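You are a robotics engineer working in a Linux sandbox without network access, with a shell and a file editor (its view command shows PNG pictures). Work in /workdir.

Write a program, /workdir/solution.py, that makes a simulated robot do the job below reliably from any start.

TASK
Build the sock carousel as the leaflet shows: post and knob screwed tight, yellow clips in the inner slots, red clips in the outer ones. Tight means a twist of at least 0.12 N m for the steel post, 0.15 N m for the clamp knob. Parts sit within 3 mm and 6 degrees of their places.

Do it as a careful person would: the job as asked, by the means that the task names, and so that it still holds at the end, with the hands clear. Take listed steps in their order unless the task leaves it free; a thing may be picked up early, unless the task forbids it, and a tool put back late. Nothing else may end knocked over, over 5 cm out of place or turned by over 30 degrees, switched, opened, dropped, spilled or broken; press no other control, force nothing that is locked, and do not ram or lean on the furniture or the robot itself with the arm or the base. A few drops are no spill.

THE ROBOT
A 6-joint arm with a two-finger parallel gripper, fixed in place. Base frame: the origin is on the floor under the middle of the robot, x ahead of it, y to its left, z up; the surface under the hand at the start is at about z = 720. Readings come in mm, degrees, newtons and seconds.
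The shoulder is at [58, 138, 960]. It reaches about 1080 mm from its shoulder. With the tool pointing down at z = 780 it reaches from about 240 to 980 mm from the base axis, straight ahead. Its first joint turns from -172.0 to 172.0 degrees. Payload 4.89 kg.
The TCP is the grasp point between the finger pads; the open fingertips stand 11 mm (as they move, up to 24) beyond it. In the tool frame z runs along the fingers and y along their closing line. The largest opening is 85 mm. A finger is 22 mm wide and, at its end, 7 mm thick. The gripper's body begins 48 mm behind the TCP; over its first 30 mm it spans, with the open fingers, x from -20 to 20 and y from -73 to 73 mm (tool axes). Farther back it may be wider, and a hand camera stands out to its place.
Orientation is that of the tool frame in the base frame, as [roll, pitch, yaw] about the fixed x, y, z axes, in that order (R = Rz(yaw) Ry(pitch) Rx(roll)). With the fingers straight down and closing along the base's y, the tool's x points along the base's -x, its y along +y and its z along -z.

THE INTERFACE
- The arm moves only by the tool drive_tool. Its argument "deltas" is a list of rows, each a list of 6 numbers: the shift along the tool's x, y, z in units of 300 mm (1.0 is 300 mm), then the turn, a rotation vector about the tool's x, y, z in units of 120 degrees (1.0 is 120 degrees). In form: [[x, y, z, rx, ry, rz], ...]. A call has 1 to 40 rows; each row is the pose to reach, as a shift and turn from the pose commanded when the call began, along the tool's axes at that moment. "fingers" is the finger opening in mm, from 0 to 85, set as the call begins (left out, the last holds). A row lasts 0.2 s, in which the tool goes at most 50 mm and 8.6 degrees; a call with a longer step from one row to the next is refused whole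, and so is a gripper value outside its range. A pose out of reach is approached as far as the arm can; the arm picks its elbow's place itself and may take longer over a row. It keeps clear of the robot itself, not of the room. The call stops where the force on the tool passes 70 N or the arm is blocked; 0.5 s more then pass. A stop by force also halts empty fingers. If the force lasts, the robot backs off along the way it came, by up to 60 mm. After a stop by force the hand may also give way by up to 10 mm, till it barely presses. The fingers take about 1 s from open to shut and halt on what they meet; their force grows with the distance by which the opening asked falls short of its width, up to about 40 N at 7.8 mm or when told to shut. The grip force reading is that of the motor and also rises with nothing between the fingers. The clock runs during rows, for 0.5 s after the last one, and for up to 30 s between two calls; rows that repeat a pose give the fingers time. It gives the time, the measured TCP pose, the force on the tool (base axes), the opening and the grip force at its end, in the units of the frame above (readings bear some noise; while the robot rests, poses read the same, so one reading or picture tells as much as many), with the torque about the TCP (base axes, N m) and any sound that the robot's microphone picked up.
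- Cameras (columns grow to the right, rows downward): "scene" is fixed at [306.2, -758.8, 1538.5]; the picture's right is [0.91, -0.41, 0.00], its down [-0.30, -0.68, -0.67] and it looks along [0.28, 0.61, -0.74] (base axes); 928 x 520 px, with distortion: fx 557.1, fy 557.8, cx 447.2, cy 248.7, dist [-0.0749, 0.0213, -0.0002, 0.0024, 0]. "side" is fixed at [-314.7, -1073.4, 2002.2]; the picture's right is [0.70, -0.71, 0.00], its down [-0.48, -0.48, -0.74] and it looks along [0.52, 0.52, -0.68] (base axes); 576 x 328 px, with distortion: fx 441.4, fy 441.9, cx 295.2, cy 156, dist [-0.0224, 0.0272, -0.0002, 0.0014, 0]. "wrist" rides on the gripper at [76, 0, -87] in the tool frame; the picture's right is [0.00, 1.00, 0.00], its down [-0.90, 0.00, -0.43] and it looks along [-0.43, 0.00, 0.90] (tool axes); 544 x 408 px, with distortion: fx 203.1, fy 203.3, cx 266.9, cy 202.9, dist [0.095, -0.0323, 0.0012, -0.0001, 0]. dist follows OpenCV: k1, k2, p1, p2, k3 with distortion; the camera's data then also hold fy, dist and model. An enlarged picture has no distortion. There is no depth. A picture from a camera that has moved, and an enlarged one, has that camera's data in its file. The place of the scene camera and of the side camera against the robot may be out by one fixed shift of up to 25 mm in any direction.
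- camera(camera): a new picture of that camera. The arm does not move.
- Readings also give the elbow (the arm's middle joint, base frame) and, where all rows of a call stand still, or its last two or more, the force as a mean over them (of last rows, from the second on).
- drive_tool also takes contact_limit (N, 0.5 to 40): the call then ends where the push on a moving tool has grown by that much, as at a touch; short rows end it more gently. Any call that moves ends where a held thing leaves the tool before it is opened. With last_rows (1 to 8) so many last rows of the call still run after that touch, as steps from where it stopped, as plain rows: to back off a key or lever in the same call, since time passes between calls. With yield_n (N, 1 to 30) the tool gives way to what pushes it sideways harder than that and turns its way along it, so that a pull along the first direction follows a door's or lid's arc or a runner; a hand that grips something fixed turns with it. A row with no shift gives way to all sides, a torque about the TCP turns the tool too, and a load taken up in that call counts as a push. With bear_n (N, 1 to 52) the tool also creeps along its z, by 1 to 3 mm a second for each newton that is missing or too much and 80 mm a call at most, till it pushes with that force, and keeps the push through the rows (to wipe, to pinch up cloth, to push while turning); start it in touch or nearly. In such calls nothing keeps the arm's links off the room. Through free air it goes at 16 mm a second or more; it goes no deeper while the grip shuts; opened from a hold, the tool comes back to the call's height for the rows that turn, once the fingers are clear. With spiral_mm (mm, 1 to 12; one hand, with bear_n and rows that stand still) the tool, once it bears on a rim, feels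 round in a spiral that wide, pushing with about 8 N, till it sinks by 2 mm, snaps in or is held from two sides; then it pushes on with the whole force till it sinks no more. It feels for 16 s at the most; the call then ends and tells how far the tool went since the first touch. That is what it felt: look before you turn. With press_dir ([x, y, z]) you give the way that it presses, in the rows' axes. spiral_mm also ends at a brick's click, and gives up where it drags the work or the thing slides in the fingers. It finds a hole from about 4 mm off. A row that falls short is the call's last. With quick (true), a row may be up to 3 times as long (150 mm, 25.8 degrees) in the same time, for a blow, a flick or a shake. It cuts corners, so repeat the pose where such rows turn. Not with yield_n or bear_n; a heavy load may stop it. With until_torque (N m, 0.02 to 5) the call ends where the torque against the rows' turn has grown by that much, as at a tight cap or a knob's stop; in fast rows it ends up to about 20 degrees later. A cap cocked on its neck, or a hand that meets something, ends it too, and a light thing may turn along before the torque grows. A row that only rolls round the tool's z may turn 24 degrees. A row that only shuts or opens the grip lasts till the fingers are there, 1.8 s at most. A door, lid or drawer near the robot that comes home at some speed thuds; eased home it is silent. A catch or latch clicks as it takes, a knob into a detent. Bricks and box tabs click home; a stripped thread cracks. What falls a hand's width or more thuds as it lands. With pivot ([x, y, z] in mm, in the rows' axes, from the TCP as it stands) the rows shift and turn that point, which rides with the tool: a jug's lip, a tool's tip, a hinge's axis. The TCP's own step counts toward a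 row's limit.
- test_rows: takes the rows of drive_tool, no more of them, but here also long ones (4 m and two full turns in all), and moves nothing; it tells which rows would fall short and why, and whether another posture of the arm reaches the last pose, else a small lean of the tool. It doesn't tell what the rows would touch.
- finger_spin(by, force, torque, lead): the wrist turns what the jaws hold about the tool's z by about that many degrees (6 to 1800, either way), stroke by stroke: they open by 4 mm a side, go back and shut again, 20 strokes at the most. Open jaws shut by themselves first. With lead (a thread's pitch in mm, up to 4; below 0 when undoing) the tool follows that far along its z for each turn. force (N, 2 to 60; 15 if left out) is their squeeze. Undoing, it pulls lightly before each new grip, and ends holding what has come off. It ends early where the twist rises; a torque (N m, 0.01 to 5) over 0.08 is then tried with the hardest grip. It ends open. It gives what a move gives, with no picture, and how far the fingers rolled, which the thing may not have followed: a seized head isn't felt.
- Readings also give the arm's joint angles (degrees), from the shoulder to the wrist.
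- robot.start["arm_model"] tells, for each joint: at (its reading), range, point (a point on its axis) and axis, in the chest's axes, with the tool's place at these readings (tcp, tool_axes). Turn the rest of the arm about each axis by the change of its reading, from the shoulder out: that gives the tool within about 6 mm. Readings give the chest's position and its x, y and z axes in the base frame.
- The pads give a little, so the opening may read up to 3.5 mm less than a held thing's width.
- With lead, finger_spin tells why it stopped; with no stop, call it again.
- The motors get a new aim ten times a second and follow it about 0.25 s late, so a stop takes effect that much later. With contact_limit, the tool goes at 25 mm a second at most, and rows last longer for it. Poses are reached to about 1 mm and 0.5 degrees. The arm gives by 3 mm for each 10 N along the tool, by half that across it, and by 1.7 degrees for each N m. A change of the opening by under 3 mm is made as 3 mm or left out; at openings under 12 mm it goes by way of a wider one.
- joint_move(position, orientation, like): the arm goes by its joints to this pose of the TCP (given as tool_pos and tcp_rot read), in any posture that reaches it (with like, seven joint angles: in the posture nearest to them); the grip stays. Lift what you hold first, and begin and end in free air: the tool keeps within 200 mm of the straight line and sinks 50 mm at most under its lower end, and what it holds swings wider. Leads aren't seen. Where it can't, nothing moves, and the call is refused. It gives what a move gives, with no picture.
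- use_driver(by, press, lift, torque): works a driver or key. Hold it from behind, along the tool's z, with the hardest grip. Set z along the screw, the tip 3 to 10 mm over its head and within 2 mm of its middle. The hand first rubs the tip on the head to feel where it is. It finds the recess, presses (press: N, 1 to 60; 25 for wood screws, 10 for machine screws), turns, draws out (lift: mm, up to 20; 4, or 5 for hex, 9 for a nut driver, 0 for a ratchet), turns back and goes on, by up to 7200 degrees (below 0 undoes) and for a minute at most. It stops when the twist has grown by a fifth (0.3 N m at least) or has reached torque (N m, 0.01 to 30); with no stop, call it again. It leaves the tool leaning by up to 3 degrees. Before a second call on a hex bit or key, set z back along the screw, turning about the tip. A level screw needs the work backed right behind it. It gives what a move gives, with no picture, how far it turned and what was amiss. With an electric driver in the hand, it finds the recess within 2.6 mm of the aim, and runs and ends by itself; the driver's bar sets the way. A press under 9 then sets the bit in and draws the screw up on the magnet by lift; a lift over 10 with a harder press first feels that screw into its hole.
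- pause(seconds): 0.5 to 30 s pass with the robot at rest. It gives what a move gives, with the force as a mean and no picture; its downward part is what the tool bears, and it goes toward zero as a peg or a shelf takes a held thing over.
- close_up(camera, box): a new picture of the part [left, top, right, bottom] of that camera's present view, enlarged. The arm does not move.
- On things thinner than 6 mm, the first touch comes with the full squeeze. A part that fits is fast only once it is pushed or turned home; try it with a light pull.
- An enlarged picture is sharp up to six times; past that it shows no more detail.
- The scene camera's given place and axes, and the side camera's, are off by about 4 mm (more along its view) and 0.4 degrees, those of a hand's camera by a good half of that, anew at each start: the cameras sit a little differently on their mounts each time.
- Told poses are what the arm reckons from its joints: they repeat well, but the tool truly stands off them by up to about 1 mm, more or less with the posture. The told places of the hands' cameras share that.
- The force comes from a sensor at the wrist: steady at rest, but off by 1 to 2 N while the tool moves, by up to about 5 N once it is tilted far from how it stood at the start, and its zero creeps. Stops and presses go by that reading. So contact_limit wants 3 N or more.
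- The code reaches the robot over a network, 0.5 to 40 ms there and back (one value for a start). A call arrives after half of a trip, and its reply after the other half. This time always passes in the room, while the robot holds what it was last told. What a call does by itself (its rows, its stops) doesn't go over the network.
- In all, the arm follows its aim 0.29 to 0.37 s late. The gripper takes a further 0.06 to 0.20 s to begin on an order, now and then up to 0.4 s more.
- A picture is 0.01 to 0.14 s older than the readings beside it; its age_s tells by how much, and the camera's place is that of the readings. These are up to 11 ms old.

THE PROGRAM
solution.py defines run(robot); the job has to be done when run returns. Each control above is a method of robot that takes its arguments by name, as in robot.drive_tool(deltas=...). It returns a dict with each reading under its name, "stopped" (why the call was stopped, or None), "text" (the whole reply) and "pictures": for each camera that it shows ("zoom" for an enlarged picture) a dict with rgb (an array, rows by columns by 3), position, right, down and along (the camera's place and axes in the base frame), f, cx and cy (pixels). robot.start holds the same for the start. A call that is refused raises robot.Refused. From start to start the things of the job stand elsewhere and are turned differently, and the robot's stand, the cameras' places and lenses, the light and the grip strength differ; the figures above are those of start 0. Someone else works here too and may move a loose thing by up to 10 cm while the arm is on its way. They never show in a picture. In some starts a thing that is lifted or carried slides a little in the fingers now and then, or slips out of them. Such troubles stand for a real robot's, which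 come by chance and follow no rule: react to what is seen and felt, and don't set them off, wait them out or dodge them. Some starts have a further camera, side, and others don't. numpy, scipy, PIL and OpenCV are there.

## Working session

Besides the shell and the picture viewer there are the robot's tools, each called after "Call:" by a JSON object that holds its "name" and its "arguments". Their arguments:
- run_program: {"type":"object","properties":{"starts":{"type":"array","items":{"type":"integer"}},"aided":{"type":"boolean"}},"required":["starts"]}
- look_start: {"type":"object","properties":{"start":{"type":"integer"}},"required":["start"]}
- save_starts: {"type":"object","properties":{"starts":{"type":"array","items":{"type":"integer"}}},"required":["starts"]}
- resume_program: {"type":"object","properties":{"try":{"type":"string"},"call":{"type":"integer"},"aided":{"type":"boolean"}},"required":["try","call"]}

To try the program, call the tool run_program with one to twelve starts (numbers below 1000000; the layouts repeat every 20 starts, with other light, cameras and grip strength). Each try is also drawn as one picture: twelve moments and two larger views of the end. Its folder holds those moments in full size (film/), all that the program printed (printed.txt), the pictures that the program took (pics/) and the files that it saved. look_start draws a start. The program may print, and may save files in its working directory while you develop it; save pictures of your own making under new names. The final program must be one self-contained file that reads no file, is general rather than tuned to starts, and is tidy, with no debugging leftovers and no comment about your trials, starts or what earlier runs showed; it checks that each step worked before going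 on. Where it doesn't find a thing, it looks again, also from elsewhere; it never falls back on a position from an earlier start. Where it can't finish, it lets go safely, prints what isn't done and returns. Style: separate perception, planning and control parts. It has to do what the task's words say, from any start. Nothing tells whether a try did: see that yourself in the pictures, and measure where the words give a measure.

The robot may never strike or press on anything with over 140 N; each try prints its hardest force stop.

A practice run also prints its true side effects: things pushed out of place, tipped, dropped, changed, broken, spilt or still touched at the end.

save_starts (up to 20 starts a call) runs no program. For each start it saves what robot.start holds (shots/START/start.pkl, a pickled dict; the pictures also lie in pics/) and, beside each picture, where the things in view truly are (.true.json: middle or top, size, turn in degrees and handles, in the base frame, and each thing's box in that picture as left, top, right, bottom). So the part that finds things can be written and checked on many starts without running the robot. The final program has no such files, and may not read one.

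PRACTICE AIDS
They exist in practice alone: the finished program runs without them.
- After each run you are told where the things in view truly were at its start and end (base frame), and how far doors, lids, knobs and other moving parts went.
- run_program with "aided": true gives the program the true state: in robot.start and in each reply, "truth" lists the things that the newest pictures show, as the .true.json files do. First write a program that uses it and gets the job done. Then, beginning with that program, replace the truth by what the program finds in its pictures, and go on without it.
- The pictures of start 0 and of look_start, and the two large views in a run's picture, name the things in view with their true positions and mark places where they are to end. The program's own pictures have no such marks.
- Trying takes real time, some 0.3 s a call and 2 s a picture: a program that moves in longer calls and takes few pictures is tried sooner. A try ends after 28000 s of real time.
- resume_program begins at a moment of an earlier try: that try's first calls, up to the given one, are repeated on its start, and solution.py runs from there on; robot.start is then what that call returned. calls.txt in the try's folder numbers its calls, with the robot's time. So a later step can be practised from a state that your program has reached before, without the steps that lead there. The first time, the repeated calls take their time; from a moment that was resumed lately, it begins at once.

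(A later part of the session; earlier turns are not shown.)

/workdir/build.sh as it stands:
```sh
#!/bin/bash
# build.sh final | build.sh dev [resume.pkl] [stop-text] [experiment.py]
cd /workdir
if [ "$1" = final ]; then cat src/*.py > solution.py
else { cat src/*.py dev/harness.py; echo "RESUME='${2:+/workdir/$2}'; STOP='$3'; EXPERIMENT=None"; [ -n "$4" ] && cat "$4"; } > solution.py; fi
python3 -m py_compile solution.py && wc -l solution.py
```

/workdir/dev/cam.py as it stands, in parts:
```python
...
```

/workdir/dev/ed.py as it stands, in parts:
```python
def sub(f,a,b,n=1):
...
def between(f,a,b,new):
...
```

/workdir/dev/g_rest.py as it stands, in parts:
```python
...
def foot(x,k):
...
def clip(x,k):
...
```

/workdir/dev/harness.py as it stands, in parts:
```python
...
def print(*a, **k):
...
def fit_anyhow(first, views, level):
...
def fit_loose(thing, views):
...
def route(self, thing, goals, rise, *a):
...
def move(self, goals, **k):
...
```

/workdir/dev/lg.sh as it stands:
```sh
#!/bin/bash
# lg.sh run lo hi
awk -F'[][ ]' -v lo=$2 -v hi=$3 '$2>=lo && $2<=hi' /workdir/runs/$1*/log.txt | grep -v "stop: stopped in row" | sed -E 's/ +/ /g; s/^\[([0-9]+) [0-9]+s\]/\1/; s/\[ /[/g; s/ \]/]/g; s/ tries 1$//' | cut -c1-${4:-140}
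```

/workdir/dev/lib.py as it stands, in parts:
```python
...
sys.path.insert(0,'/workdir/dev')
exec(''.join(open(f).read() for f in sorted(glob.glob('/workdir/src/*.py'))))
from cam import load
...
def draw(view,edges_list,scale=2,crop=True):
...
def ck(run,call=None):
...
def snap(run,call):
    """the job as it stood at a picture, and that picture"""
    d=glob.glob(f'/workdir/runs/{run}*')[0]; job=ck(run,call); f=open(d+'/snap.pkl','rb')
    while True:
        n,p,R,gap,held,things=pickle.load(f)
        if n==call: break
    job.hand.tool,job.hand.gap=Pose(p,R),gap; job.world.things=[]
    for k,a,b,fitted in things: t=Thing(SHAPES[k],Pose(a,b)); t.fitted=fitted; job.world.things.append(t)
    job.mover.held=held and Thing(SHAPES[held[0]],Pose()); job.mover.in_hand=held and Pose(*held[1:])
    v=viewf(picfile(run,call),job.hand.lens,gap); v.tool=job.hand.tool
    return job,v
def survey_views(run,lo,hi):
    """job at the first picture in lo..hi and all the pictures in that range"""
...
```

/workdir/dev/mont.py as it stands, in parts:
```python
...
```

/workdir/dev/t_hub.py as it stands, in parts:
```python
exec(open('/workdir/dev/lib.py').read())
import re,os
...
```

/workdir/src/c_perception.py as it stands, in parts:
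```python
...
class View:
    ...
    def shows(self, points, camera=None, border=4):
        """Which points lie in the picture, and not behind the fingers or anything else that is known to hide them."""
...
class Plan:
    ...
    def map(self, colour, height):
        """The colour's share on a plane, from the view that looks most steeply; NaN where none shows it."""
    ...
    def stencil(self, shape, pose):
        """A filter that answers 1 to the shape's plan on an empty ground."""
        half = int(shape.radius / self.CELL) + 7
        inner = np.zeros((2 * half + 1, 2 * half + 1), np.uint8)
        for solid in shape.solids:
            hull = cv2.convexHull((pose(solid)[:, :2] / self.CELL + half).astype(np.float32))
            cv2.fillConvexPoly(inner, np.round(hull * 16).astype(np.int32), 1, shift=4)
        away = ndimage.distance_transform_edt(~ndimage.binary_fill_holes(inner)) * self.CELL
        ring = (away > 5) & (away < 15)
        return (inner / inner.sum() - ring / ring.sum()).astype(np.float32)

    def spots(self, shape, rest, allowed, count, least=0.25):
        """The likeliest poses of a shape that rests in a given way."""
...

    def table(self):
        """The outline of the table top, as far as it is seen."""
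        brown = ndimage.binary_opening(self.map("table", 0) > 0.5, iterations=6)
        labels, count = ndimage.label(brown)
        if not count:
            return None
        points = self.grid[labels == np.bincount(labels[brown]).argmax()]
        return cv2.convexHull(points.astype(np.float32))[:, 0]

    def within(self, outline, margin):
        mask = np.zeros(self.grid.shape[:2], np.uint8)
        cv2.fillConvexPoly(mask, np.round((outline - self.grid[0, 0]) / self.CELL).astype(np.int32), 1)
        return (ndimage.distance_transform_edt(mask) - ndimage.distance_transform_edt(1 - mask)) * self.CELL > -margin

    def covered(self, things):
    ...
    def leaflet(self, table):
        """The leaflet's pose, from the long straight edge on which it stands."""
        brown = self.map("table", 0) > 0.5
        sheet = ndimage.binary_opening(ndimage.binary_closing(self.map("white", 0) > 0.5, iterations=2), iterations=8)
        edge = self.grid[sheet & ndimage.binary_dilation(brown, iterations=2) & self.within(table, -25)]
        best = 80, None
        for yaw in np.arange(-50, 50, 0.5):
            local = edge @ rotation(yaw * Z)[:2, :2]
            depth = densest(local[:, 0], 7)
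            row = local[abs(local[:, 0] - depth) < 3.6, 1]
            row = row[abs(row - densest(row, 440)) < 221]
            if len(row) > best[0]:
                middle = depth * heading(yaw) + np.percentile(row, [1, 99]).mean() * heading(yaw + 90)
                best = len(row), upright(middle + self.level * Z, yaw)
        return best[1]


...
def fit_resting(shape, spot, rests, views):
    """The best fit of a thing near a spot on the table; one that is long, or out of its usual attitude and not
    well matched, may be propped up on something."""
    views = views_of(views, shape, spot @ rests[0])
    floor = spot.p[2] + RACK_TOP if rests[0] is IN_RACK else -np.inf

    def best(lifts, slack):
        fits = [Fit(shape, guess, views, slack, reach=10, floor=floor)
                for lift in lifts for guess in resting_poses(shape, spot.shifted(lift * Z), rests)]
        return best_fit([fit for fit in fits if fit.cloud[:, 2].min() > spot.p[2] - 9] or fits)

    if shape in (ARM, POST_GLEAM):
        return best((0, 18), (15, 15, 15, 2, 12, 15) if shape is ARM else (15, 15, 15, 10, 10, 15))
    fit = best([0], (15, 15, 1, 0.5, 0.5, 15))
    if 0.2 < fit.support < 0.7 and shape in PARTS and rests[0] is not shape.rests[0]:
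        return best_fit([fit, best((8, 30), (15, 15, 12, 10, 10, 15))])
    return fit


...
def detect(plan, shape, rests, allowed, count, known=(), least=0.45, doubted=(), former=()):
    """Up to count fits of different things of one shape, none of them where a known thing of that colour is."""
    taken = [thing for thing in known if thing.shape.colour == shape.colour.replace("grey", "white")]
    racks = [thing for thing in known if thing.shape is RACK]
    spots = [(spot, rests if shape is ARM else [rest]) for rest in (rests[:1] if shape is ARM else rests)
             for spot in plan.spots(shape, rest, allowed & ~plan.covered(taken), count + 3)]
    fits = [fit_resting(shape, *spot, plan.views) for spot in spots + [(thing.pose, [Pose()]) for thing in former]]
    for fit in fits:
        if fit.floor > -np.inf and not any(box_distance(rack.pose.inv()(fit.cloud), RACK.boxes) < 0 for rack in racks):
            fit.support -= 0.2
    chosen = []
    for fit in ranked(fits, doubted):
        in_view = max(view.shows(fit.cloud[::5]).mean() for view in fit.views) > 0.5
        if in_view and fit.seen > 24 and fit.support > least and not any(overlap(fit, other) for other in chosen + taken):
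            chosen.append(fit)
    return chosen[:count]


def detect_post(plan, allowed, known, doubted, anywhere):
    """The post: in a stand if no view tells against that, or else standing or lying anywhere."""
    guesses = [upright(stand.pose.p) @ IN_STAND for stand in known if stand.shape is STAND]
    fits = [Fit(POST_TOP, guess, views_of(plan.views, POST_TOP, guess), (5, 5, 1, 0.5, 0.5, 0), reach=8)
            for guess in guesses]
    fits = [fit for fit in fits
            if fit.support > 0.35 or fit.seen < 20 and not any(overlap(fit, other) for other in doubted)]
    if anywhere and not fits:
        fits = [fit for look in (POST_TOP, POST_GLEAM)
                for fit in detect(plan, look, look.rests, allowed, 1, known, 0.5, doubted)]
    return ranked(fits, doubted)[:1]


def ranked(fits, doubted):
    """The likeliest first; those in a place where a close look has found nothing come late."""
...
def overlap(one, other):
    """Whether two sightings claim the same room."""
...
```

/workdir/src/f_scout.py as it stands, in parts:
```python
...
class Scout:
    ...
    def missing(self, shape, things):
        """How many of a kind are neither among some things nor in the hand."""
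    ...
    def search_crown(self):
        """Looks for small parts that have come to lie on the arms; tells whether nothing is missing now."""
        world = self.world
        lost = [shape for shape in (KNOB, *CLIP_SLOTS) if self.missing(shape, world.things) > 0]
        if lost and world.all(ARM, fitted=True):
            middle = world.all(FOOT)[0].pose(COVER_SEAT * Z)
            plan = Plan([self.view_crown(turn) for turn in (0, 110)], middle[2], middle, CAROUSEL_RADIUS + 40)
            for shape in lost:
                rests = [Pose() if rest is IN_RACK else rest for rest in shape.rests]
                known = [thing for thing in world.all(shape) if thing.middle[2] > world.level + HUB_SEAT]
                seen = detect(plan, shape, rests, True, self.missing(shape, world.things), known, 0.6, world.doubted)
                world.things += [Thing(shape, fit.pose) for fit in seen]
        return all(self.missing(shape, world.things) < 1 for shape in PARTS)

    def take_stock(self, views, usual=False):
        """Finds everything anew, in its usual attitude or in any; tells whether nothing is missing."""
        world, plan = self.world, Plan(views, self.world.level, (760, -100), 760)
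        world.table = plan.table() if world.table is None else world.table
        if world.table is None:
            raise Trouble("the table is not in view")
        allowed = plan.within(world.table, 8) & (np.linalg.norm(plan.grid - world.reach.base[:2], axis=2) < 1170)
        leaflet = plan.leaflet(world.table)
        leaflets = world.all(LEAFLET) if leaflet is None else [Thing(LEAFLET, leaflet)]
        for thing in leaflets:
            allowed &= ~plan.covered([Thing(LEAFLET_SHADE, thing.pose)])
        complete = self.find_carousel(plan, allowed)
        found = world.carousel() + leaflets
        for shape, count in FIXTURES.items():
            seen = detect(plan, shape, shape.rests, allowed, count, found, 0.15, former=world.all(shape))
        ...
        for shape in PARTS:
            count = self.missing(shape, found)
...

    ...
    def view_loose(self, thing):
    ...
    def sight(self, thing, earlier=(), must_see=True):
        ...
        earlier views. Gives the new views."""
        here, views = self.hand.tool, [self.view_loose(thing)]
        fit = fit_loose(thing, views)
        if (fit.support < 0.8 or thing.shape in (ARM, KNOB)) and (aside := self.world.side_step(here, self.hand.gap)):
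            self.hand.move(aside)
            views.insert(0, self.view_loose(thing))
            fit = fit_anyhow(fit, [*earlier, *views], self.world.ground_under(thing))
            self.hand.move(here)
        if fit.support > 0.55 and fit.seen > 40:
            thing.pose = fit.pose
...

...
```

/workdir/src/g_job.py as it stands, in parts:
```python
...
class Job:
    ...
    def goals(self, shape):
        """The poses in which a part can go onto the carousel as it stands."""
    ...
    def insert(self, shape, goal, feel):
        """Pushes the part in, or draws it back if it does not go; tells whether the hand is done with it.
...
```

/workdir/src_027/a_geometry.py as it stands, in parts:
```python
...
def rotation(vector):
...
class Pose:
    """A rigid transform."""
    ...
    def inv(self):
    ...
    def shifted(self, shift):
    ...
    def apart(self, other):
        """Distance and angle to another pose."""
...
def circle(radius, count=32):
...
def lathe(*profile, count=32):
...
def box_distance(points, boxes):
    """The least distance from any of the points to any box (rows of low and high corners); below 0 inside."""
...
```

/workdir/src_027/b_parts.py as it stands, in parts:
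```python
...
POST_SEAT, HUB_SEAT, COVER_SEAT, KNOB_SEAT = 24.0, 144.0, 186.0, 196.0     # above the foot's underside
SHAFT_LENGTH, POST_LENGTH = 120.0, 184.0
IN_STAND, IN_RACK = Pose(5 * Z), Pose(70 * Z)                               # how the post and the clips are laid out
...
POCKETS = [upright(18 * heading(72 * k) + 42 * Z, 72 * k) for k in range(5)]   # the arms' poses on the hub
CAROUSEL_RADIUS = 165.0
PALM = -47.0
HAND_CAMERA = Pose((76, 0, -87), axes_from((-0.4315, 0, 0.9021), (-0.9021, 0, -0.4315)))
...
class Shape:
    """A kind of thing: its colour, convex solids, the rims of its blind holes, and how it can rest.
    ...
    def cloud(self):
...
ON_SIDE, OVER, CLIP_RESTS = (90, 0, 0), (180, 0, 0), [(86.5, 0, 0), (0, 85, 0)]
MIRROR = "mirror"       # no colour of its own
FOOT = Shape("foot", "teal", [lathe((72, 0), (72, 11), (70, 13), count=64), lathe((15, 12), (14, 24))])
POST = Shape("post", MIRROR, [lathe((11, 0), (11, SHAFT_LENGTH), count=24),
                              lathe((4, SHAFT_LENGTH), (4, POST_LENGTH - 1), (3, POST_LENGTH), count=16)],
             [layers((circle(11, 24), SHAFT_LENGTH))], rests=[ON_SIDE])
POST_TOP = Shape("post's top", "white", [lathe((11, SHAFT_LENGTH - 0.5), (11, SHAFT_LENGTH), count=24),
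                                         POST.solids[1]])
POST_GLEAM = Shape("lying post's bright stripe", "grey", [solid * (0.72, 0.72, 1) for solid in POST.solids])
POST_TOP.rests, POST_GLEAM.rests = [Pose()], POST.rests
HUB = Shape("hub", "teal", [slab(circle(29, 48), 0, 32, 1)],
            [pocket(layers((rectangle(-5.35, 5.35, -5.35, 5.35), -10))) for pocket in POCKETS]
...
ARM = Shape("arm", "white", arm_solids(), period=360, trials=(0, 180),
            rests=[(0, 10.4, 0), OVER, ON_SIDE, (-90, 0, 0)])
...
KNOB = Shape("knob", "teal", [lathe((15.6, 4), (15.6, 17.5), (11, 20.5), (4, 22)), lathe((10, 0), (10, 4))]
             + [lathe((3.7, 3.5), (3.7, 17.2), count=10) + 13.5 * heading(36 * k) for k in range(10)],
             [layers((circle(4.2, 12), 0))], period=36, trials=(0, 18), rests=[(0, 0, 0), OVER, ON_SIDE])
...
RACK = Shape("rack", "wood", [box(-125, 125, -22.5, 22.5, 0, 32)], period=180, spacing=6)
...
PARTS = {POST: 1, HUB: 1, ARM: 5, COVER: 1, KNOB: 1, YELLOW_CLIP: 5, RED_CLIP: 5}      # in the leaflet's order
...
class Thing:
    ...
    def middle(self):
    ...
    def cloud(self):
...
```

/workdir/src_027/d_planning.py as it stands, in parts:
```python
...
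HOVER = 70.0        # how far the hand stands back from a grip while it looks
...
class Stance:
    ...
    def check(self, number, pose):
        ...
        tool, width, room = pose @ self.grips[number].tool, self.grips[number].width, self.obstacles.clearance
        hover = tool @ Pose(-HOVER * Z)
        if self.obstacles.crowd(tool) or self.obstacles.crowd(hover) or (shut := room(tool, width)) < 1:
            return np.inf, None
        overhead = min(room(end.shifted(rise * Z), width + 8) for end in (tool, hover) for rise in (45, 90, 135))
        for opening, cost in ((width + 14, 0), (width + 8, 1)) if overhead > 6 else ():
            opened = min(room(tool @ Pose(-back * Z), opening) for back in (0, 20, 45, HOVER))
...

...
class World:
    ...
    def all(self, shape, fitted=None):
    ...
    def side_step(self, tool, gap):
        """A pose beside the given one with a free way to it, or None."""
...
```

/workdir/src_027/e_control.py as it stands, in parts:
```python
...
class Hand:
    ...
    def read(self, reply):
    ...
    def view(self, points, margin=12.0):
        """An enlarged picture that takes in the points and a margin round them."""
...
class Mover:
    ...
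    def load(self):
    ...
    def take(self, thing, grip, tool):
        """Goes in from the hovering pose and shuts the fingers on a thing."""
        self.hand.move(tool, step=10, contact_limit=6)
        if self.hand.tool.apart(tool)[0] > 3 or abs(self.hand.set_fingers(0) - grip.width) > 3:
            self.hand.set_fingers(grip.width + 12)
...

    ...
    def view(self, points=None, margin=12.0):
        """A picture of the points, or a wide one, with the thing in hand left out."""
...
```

```bash
cd /workdir && for d in runs/0{19,20,26,27}_start*; do n=$(grep -c "Trying" $d/log.txt); [ $n -gt 0 ] && { echo -n "$(basename $d): "; grep "Trying" $d/log.txt | sed -E 's/\[([0-9]+) [0-9]+s\] Trying again, since/\1/' | head -4 | tr '\n' ' '; echo; }; done | cut -c1-260
```

```text
019_start41: 258 the yellow clip is not where it was. 302 the yellow clip is not where it was. 342 the knob is not where it was. 370 the knob is not where it was. 
019_start47: 41 the foot is not where it was. 327 the knob is not where it was. 343 the knob is not where it was. 359 the knob is not where it was. 
019_start49: 168 no arm can be picked up. 213 the hub is not where it was. 
019_start58: 39 the foot is not where it was. 53 the foot is not where it was. 
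020_start50: 39 the post has left the fingers. 56 the post is not where it was. 78 no post can be picked up. 111 the foot is not where it was. 
020_start55: 145 the arm has left the fingers. 204 the fingers did not get hold of the arm. 
020_start61: 407 the red clip has left the fingers. 449 the red clip is not where it was. 487 no red clip can be picked up. 501 no red clip can be picked up. 
026_start81: 344 there is no clear way. 344 there is no clear way. 344 there is no clear way. 344 there is no clear way. 
026_start84: 217 the fingers did not get hold of the cover. 
026_start85: 210 no cover can be picked up. 236 no cover can be picked up. 262 no cover can be picked up. 293 no cover can be picked up. 
026_start86: 210 the fingers did not get hold of the arm. 
026_start88: 80 the fingers did not get hold of the hub. 
026_start89: 56 the fingers did not get hold of the foot. 417 the yellow clip has left the fingers. 
026_start91: 209 no arm can be picked up. 268 no arm can be picked up. 337 there is no clear way. 
027_start101: 294 no arm can be picked up. 
027_start109: 120 the arm has left the fingers. 224 the arm is not seen in its place. 308 the hub is not where it was. 425 the arm does not go in. 
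027_start94: 111 the arm has left the fingers. 
027_start95: 177 the arm has left the fingers. 382 the yellow clip does not go in. 438 the yellow clip does not go in. 
027_start97: 38 the fingers did not get hold of the foot. 162 the arm has left the fingers. 233 the arm has left the fingers. 286 the arm has left the fingers. 
```

```bash
cd /workdir && for d in runs/0{19,20,26,27,30}_start*; do grep -A8 "CARRY" $d/log.txt | awk -v d=$(basename $d) '/CARRY/{if(l)print l; l=d" "$0} /carried to/{l=l" => "$0} END{if(l)print l}' | grep -v "foot =>" | sed -E 's/ +/ /g; s/\[[0-9]+ [0-9]+s\]//g' | cut -c1-170 | head -3; done; for d in runs/0{26,27,30}_start*; do echo -n "$(grep GRIPF $d/log.txt | head -1 | awk '{print $NF}') "; done; dev/lg.sh 030_start127 265 280; sed -n '268,279p' runs/030_start127/calls.txt
```

```text
019_start41  CARRY [ 779.84 -179.58 720.05] -> [765. -15. 719.66] over 0 knob
019_start41  CARRY [ 779.84 -179.59 720.05] -> [765. -15. 719.66] over 28 knob
019_start41  CARRY [ 779.84 -179.59 720.05] -> [765. -15. 719.66] over 27 knob
019_start42  CARRY [ 621.32 -214.39 719.92] -> [ 660. -120. 719.45] over 0 knob =>  carried to [ 659.22 -119.49 719.92]
019_start47  CARRY [ 647.34 -229.32 720.02] -> [ 660. -105. 719.54] over 0 knob
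019_start47  CARRY [ 647.34 -229.32 720.02] -> [ 660. -105. 719.54] over 0 knob
019_start47  CARRY [ 647.34 -229.32 720.02] -> [ 660. -105. 719.54] over 0 knob
020_start52  CARRY [ 662.04 -207.35 719.9 ] -> [690. -75. 719.07] over 0 knob =>  carried to [690.27 -74.37 719.9 ]
020_start55  CARRY [ 795.26 -196.01 719.98] -> [765. -75. 719.25] over 0 knob =>  carried to [766. -75.02 719.98]
020_start61  CARRY [ 780.55 -180.82 719.93] -> [765. -15. 719.24] over 0 knob =>  carried to [764.43 -13.93 719.93]
020_start61  CARRY [764.43 -13.93 719.93] -> [615. 60. 719.24] over 0 knob =>  carried to [614.61 59.46 719.93]
020_start61  CARRY [614.61 59.46 719.93] -> [660. 390. 719.24] over 30 knob =>  carried to [661.52 390.73 719.93]
026_start82  CARRY [ 622.25 -213.08 719.37] -> [ 660. -120. 718.91] over 0 cover =>  carried to [ 620.56 -207.29 719.37]
026_start82  CARRY [ 620.56 -207.29 719.37] -> [ 660. -120. 718.91] over 0 cover =>  carried to [ 661.64 -121.99 719.37]
026_start89  CARRY [ 764.45 -247.25 718.97] -> [ 750. -165. 719.41] over 0 foot
026_start91  CARRY [825.2 -72.11 719.65] -> [ 675. -120. 719.18] over 0 post =>  carried to [826.17 -71.78 719.65]
026_start91  CARRY [826.17 -71.78 719.65] -> [ 675. -120. 719.18] over 0 post
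026_start91  CARRY [825.33 -71.87 719.65] -> [ 675. -120. 719.18] over 0 post
027_start101  CARRY [ 781.69 -180.88 718.44] -> [765. -15. 718.66] over 0 cover =>  carried to [765.32 -14.61 718.44]
027_start92  CARRY [ 662.88 -210.78 720.39] -> [675. -75. 718.27] over 0 cover =>  carried to [675.16 -74.76 720.39]
027_start95  CARRY [ 794.31 -195.38 720.1 ] -> [765. -75. 719.13] over 0 cover =>  carried to [765.56 -76.87 720.1 ]
027_start97  CARRY [ 729.45 -103.07 718.92] -> [690. 0. 718.26] over 0 foot
027_start97  CARRY [691.34 -30.15 718.57] -> [ 690. -150. 718.26] over 0 post =>  carried to [ 691.51 -151.22 718.57]
027_start97  CARRY [ 690.74 -152.04 718.57] -> [675. -75. 718.26] over 0 cover =>  carried to [673.49 -74.01 718.57]
030_start120  CARRY [ 673.03 -216.09 720.52] -> [ 630. -120. 719.51] over 0 post =>  carried to [ 632.06 -119.79 720.52]
030_start122  CARRY [ 621.28 -214.1 721.21] -> [ 645. -120. 720.39] over 0 cover =>  carried to [ 644.1 -119.94 721.21]
030_start127  CARRY [ 691.62 -171.12 720.72] -> [750. 225. 719.14] over 30 post
030_start127  CARRY [726.88 26.91 720.72] -> [660. -75. 719.14] over 30 post
030_start127  CARRY [723.77 25.93 720.72] -> [645. -75. 719.14] over 31 post
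030_start133  CARRY [ 683.25 -144.35 721.7 ] -> [570. 15. 719.63] over 14 post =>  carried to [569.3 15.19 721.7 ]
34.8 29.0 28.7 25.9 42.7 42.9 26.8 26.0 40.3 22.1 39.9 25.8 34.6 30.9 21.9 28.4 25.8 39.3 40.8 38.3 21.7 42.2 36.5 40.4 38.8 39.7 38.4 26.5 34.8 30.8 39.1 38.5 267 fitted arm sup 0.97 n314 shift [-0.5 -1. -3.1] turn [0.4 -2.8 0.3]
267 STEP fit the cover
267 route cover [730.1 -139. 720.1] yaw 0.6 tilt 0.1 None 0.0s
267 route cover [730.1 -139. 720.1] yaw 0.6 tilt 0.1 None 0.0s
267 CARRY [691.62 -171.12 720.72] -> [750. 225. 719.14] over 30 post
269 fitted post's top sup 0.91 n45 shift [-0.6 0.2 0.1] turn [0. -0. 0.]
270 move err [-0.61 -0.57 0.37] F [1.1 -0.1 0.3] gap 21.7
271 GRIPFORCE 34.7
274 move err [-27.05 -183. 6.5] F [1.2 -0.1 -0.1] gap 0.0
278 Trying again, since the foot is not where it was.
268 554.4 s drive_tool
269 554.4 s close_up
270 558.2 s drive_tool
271 559.5 s drive_tool
272 562.6 s drive_tool
273 571.4 s drive_tool
274 573.1 s drive_tool
275 574.4 s drive_tool
276 575.9 s drive_tool
277 577.3 s drive_tool
278 577.3 s close_up
279 580.1 s drive_tool
```

```bash
cd /workdir && cp -r src src_030 && cat dev/ed.py && cat > /tmp/reg.py <<'E'
# replays the surveys of earlier runs: prints what is found
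import sys,os,multiprocessing as mp
SRC=sys.argv[1]
code=open('/workdir/dev/lib.py').read().replace('/workdir/src/',f'/workdir/{SRC}/')
exec(code)
cv2.setNumThreads(1)
def one(a):
    run,lo,hi,first=a
    job,views=survey_views(run,lo,hi)
    if first:
        later=ck(run,60); job.hand.lens.__dict__.update(later.hand.lens.__dict__); job.world.level=later.world.level
    job.scout.lens=job.hand.lens
    t=time.process_time(); old=list(job.world.things)
    ok=job.scout.take_stock(views,usual=first)
    out=[(x.shape.name,x.middle.round(1).tolist(),round(x.pose.tilt)) for x in job.world.things if x.shape in PARTS and x not in old or first]
    return run,lo,ok,round(time.process_time()-t,1),out
jobs=[]
for d in sorted(glob.glob('/workdir/runs/0[23][0670]_start*')):
    run=os.path.basename(d)
    if run[:3] not in('026','027','030') or not os.path.exists(d+'/snap.pkl'): continue
    calls=[int(l.split()[0]) for l in open(d+'/calls.txt') if 'close_up' in l]
    st=[int(l[1:].split()[0]) for l in open(d+'/log.txt') if ' stock ' in l]
    jobs.append((run,0,st[0],True))
    seen=0
    for n in st[2:]:
        c=[x for x in calls if x<=n]; k=len(c)-1
        while k>0 and c[k]-c[k-1]<=3 and len(c)-k<12: k-=1
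        if seen<4: jobs.append((run,c[k],n,False)); seen+=1
def safe(a):
    try: return one(a)
    except Exception as e: return a[0],a[1],repr(e),0,[]
with mp.Pool(os.cpu_count()) as p: res=p.map(safe,jobs,1)
pickle.dump(res,open(f'/tmp/reg_{SRC}.pkl','wb')); print(len(res),sum(r[3] for r in res))
E
nproc; time python3 /tmp/reg.py src_030
```

```text
def sub(f,a,b,n=1):
    f='/workdir/src/'+[x for x in __import__('os').listdir('/workdir/src') if x.startswith(f)][0] if len(f)==1 else f
    s=open(f).read(); assert s.count(a)>=1,(f,a); open(f,'w').write(s.replace(a,b) if n==0 else s.replace(a,b,n))
def between(f,a,b,new):
    f='/workdir/src/'+[x for x in __import__('os').listdir('/workdir/src') if x.startswith(f)][0] if len(f)==1 else f
    s=open(f).read(); i=s.index(a); j=s.index(b,i) if b else len(s); open(f,'w').write(s[:i]+new+s[j:])
2
Still running in the background as job /tmp/bash_jobs.1000/e35708ffe3c0 (pid 9782).
```

```bash
cd /workdir && cat > /tmp/e1.py <<'E'
import sys; sys.path.insert(0,'/workdir/dev')
from ed import *
sub('b','''POST_TOP.rests, POST_GLEAM.rests = [Pose()], POST.rests
''','''POST_GLEAM.centre = SHAFT_LENGTH / 2 * Z
POST_TOP.rests, POST_GLEAM.rests = [Pose()], [Pose((0, SHAFT_LENGTH / 2, 11), rotation(ON_SIDE))]
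''')
sub('b','''FOOT = Shape("foot", "teal", [lathe((72, 0), (72, 11), (70, 13), count=64), lathe((15, 12), (14, 24))])''',
'''FOOT = Shape("foot", "teal", [lathe((FOOT_RADIUS, 0), (FOOT_RADIUS, 11), (70, FOOT_TOP), count=64),
                              lathe((15, 12), (14, POST_SEAT))])''')
sub('b','''CAROUSEL_RADIUS = 165.0
''','''FOOT_RADIUS, FOOT_TOP, CAROUSEL_RADIUS = 72.0, 13.0, 165.0
''')
sub('c','''        half = int(shape.radius / self.CELL) + 7
''','''        half = int(np.linalg.norm(pose(shape.corners)[:, :2], axis=1).max() / self.CELL) + 7
''')
sub('c','''    def table(self):''','''    def at(self, mask, point):
        cell = np.clip(np.round((point[:2] - self.grid[0, 0]) / self.CELL).astype(int), 0, len(self.grid) - 1)
        return mask[cell[1], cell[0]]

    def table(self):''')
sub('c','''    def within(self, outline, margin):
        mask = np.zeros(self.grid.shape[:2], np.uint8)
        cv2.fillConvexPoly(mask, np.round((outline - self.grid[0, 0]) / self.CELL).astype(np.int32), 1)
        return (ndimage.distance_transform_edt(mask) - ndimage.distance_transform_edt(1 - mask)) * self.CELL > -margin
''','''    def within(self, outline, margin):
        mask = np.zeros(self.grid.shape[:2], np.uint8)
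        cv2.fillConvexPoly(mask, np.round((outline - self.grid[0, 0]) / self.CELL).astype(np.int32), 1)
        return ndimage.distance_transform_edt(mask) * self.CELL > margin
''')
sub('c','self.within(table, -25)','self.within(table, 25)')
sub('f','plan.within(world.table, 8)','plan.within(world.table, 3)')
sub('f','''                seen = detect(plan, shape, rests, True, self.missing(shape, world.things), known, 0.6, world.doubted)
''','''                seen = detect(plan, shape, rests, allowed, self.missing(shape, world.things), known, 0.6, world.doubted)
''')
sub('f','''            for shape in lost:
''','''            allowed = plan.within(middle[:2] + circle(CAROUSEL_RADIUS + 10), 0)
            for shape in lost:
''')
sub('c','''    """The best fit of a thing near a spot on the table; one that is long, or out of its usual attitude and not
    well matched, may be propped up on something."""''','''    """The best fit of a thing near a spot; a part that is long, or not well matched, may be propped up."""''')
sub('c','''shape in PARTS and rests[0] is not shape.rests[0]:''','''shape in PARTS and rests[0] is not IN_RACK:''')
between('c','''    racks = [thing for thing in known if thing.shape is RACK]''','''def detect_post''','''    racks, feet = ([thing for thing in known if thing.shape is kind] for kind in (RACK, FOOT))
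    fits = [fit_resting(shape, thing.pose, [Pose()], plan.views) for thing in former]
    for rest in rests[::2] if shape is ARM else rests:
        for spot in plan.spots(shape, rest, allowed & ~plan.covered(taken), count + 3):
            is_on_foot = shape in PARTS and any(spot.apart(foot.pose)[0] < FOOT_RADIUS for foot in feet)
            fits.append(fit_resting(shape, spot.shifted(is_on_foot * FOOT_TOP * Z), rests if shape is ARM else [rest],
                                    plan.views))
    for fit in fits:
        if fit.floor > -np.inf and not any(box_distance(rack.pose.inv()(fit.cloud), RACK.boxes) < 0 for rack in racks):
            fit.support -= 0.2
    chosen = []
    for fit in ranked(fits, doubted):
        in_view = max(view.shows(fit.cloud[::5]).mean() for view in fit.views) > 0.5 and fit.seen > 24
        is_free = plan.at(allowed, fit.middle) and not any(overlap(fit, other) for other in chosen + taken)
        if in_view and is_free and fit.support > least:
            chosen.append(fit)
    return chosen[:count]


''')
sub('f','''        here, views = self.hand.tool, [self.view_loose(thing)]
        fit = fit_loose(thing, views)
        if (fit.support < 0.8 or thing.shape in (ARM, KNOB)) and (aside := self.world.side_step(here, self.hand.gap)):
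''','''        views = [self.view_loose(thing)]
        fit = fit_loose(thing, views)
        in_doubt = fit.support < 0.8 or thing.shape in (ARM, KNOB)
        if in_doubt and (aside := self.world.side_step(self.hand.tool, self.hand.gap)):
''')
sub('f','''            self.hand.move(here)
''','')
sub('e','''        self.hand.move(tool, step=10, contact_limit=6)
''','''        hover = tool @ Pose(-HOVER * Z)
        if self.hand.tool.apart(hover)[0] > 16:
            self.hand.move(hover)
        self.hand.move(tool, step=10, contact_limit=6)
''')
sub('e','''"""Goes in from the hovering pose and shuts''','''"""Goes in by way of the hovering pose and shuts''')
E
python3 /tmp/e1.py; grep -n "72\b\|(0, 13)" src/[c-g]*.py
```

```text
src/c_perception.py:14:        pale = pixels[(pixels.min(1) > 0.72 * pixels.max(1)) & (abs(pixels.max(1) - 195) < 52)]
src/c_perception.py:28:        teal = ramp(abs(hue - 172), 55, 35) * ramp(strength, 0.15, 0.28) * ramp(value, 15, 30)
src/c_perception.py:30:        yellow = ramp(hue + 30 * strength, 62, 67) * ramp(hue, 36, 42) * ramp(hue, 85, 72) * ramp(value, 35, 55)
src/c_perception.py:392:        guesses = [guess for lift in (0, 13)
src/d_planning.py:177:    HAND_CORES = np.array([(0, 0, -110, 36), (0, 45, -72, 18), (0, -45, -72, 18), (50, 0, -102, 19),
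```

```bash
cd /workdir && cat /tmp/bash_jobs.1000/e35708ffe3c0/std*; sed -i 's/for lift in (0, 13)$/for lift in (0, FOOT_TOP)/' src/c_perception.py; (time python3 /tmp/reg.py src) > /tmp/reg.out 2>&1 &
sleep 575; cat /tmp/reg.out
```

```text
real	9m47.830s
user	18m57.747s
sys	0m8.369s
def sub(f,a,b,n=1):
    f='/workdir/src/'+[x for x in __import__('os').listdir('/workdir/src') if x.startswith(f)][0] if len(f)==1 else f
    s=open(f).read(); assert s.count(a)>=1,(f,a); open(f,'w').write(s.replace(a,b) if n==0 else s.replace(a,b,n))
def between(f,a,b,new):
    f='/workdir/src/'+[x for x in __import__('os').listdir('/workdir/src') if x.startswith(f)][0] if len(f)==1 else f
    s=open(f).read(); i=s.index(a); j=s.index(b,i) if b else len(s); open(f,'w').write(s[:i]+new+s[j:])
2
92 1128.9
```

```bash
cd /workdir && for i in $(seq 57); do [ -s /tmp/reg.out ] && break; sleep 10; done; sleep 2; cat /tmp/reg.out; cat > /tmp/cmp.py <<'E'
import pickle,numpy as np,sys
a,b=(pickle.load(open(f'/tmp/reg_{s}.pkl','rb')) for s in sys.argv[1:3])
for x,y in zip(a,b):
    only=lambda p,q:[t for t in p if not any(t[0]==u[0] and np.linalg.norm(np.subtract(t[1],u[1]))<4 for u in q)]
    d1,d2=only(x[4],y[4]),only(y[4],x[4])
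    if d1 or d2 or x[2]!=y[2]: print(x[0],x[1],x[2],y[2],x[3],y[3],'\n   old',d1,'\n   new',d2)
E
python3 /tmp/cmp.py src_030 src
```

```text
92 1165.8

real	10m4.700s
user	19m32.867s
sys	0m8.940s
026_start89 10 False True 26.0 31.9 
   old [] 
   new [('arm', [829.6, 215.1, 733.0], 81)]
026_start89 58 False True 9.1 12.8 
   old [] 
   new [('arm', [831.5, 214.7, 733.6], 81)]
027_start109 244 False True 10.9 15.0 
   old [] 
   new [('arm', [829.6, 184.2, 743.5], 96)]
027_start97 288 False True 9.4 10.1 
   old [] 
   new [('arm', [666.3, 128.9, 730.8], 89)]
030_start126 117 True True 9.7 9.1 
   old [('post', [632.6, -793.1, 738.7], 86)] 
   new [('post', [658.6, -828.7, 731.3], 90)]
030_start126 148 True True 9.8 9.8 
   old [('post', [624.0, -783.4, 732.5], 88)] 
   new [('post', [658.0, -827.7, 732.2], 91)]
030_start126 184 True True 9.8 9.2 
   old [('post', [631.6, -791.9, 740.2], 86)] 
   new [('post', [660.1, -827.2, 747.0], 89)]
030_start127 43 True True 8.0 7.5 
   old [('cover', [730.8, -139.7, 724.5], 0)] 
   new [('cover', [726.5, -138.7, 737.3], 0)]
030_start130 118 True True 9.0 11.4 
   old [('arm', [368.5, 38.2, 735.2], 180)] 
   new [('arm', [617.2, 54.9, 731.9], 90)]
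030_start130 172 True True 9.1 11.1 
   old [('arm', [810.3, 116.3, 738.7], 179)] 
   new [('arm', [617.2, 54.9, 731.7], 90)]
030_start130 272 True True 9.3 10.7 
   old [('arm', [367.5, 58.7, 730.1], 180)] 
   new [('arm', [617.3, 55.0, 732.2], 90)]
030_start130 301 True True 9.0 10.7 
   old [('arm', [377.6, 9.0, 746.1], 3)] 
   new [('arm', [617.3, 55.1, 731.3], 90)]
030_start133 121 True True 9.0 11.5 
   old [('arm', [673.5, -3.1, 739.5], 92)] 
   new [('arm', [649.4, 2.9, 735.1], 87)]
```

```bash
cd /workdir && cat > /tmp/s2.py <<'E'
exec(open('/workdir/dev/lib.py').read())
job,views=survey_views('030_start126',117,139)
job.scout.take_stock(views); w=job.world
post=w.all(POST)[0]; print(post.pose.p,post.pose(120*Z),post.pose(184*Z)); print(w.table.round().tolist())
ims=[]
for c in (141,143):
    j,v=snap('030_start126',c); v.lens=job.hand.lens
    f=fit_loose(post,[v]); print(f.support,f.pose.p); ims.append(draw(v,f.found,1,False))
vs=[snap('030_start126',c)[1] for c in (143,141)]
f=fit_anyhow(f,vs,w.level); print(f.support,f.pose.p,f.pose(184*Z))
ims+= [draw(v,[e],1,False) for v,e in zip(vs,f.found)]
cv2.imwrite('/tmp/m.png',np.vstack([np.hstack(ims[:2]),np.hstack(ims[2:])]))
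post.pose=f.pose
print(w.route(post,job.goals(POST),12), w.route(post,job.goals(POST),12,True))
E
python3 /tmp/s2.py
```

```text
[ 602.54 -755.82  731.33] [ 675.7  -850.94  731.34] [ 714.72 -901.67  731.34]
[[1272.0, 362.0], [1268.0, 425.0], [1252.0, 440.0], [1232.0, 445.0], [888.0, 450.0], [872.0, 450.0], [545.0, 448.0], [530.0, 432.0], [525.0, 280.0], [525.0, 252.0], [530.0, -832.0], [548.0, -850.0], [678.0, -852.0], [795.0, -852.0], [938.0, -850.0], [1050.0, -848.0], [1065.0, -832.0], [1265.0, -590.0], [1272.0, 0.0]]
0.8405895366625228 [ 603.72 -754.46  731.69]
0.7191927569464519 [ 602.2  -756.57  731.12]
0.79420634362009 [ 602.52 -753.79  736.35] [ 715.07 -899.31  732.96]
None None
```

View /tmp/m.png

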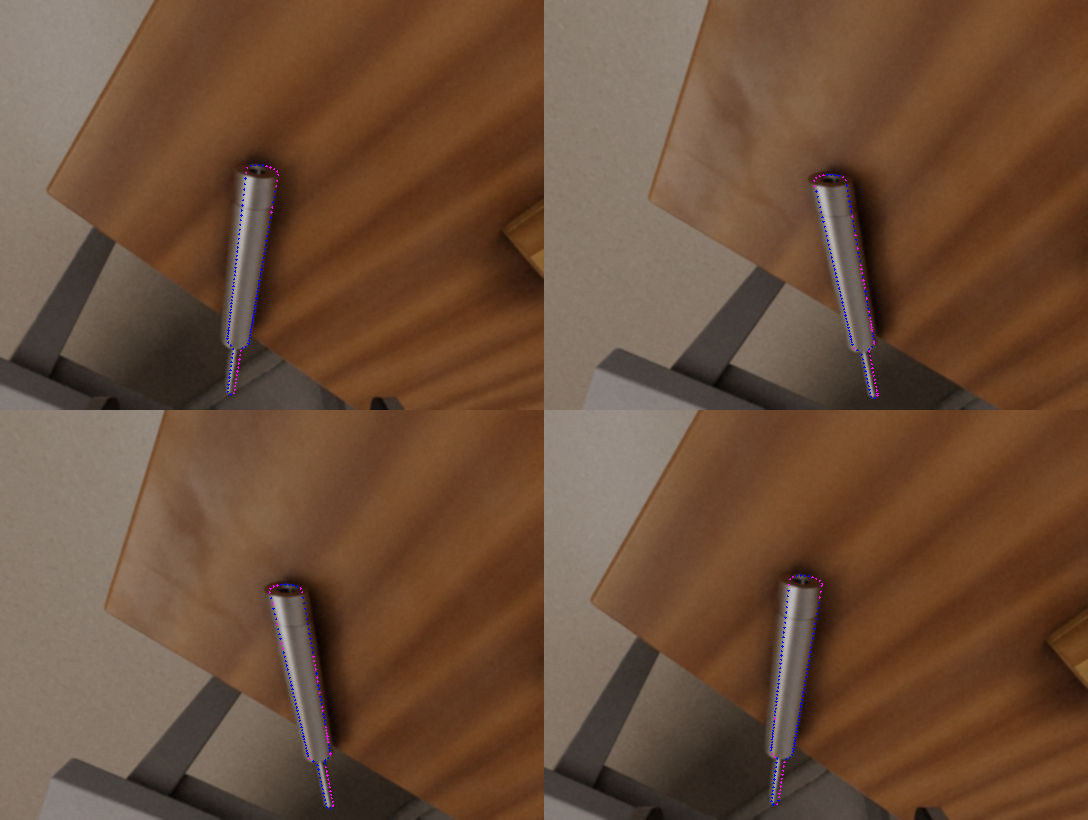

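```bash
cd /workdir && ./build.sh dev && tail -2 solution.py
```

```text
2330 solution.py
        ROB = Counting(robot); _run(ROB)
RESUME=''; STOP=''; EXPERIMENT=None
```

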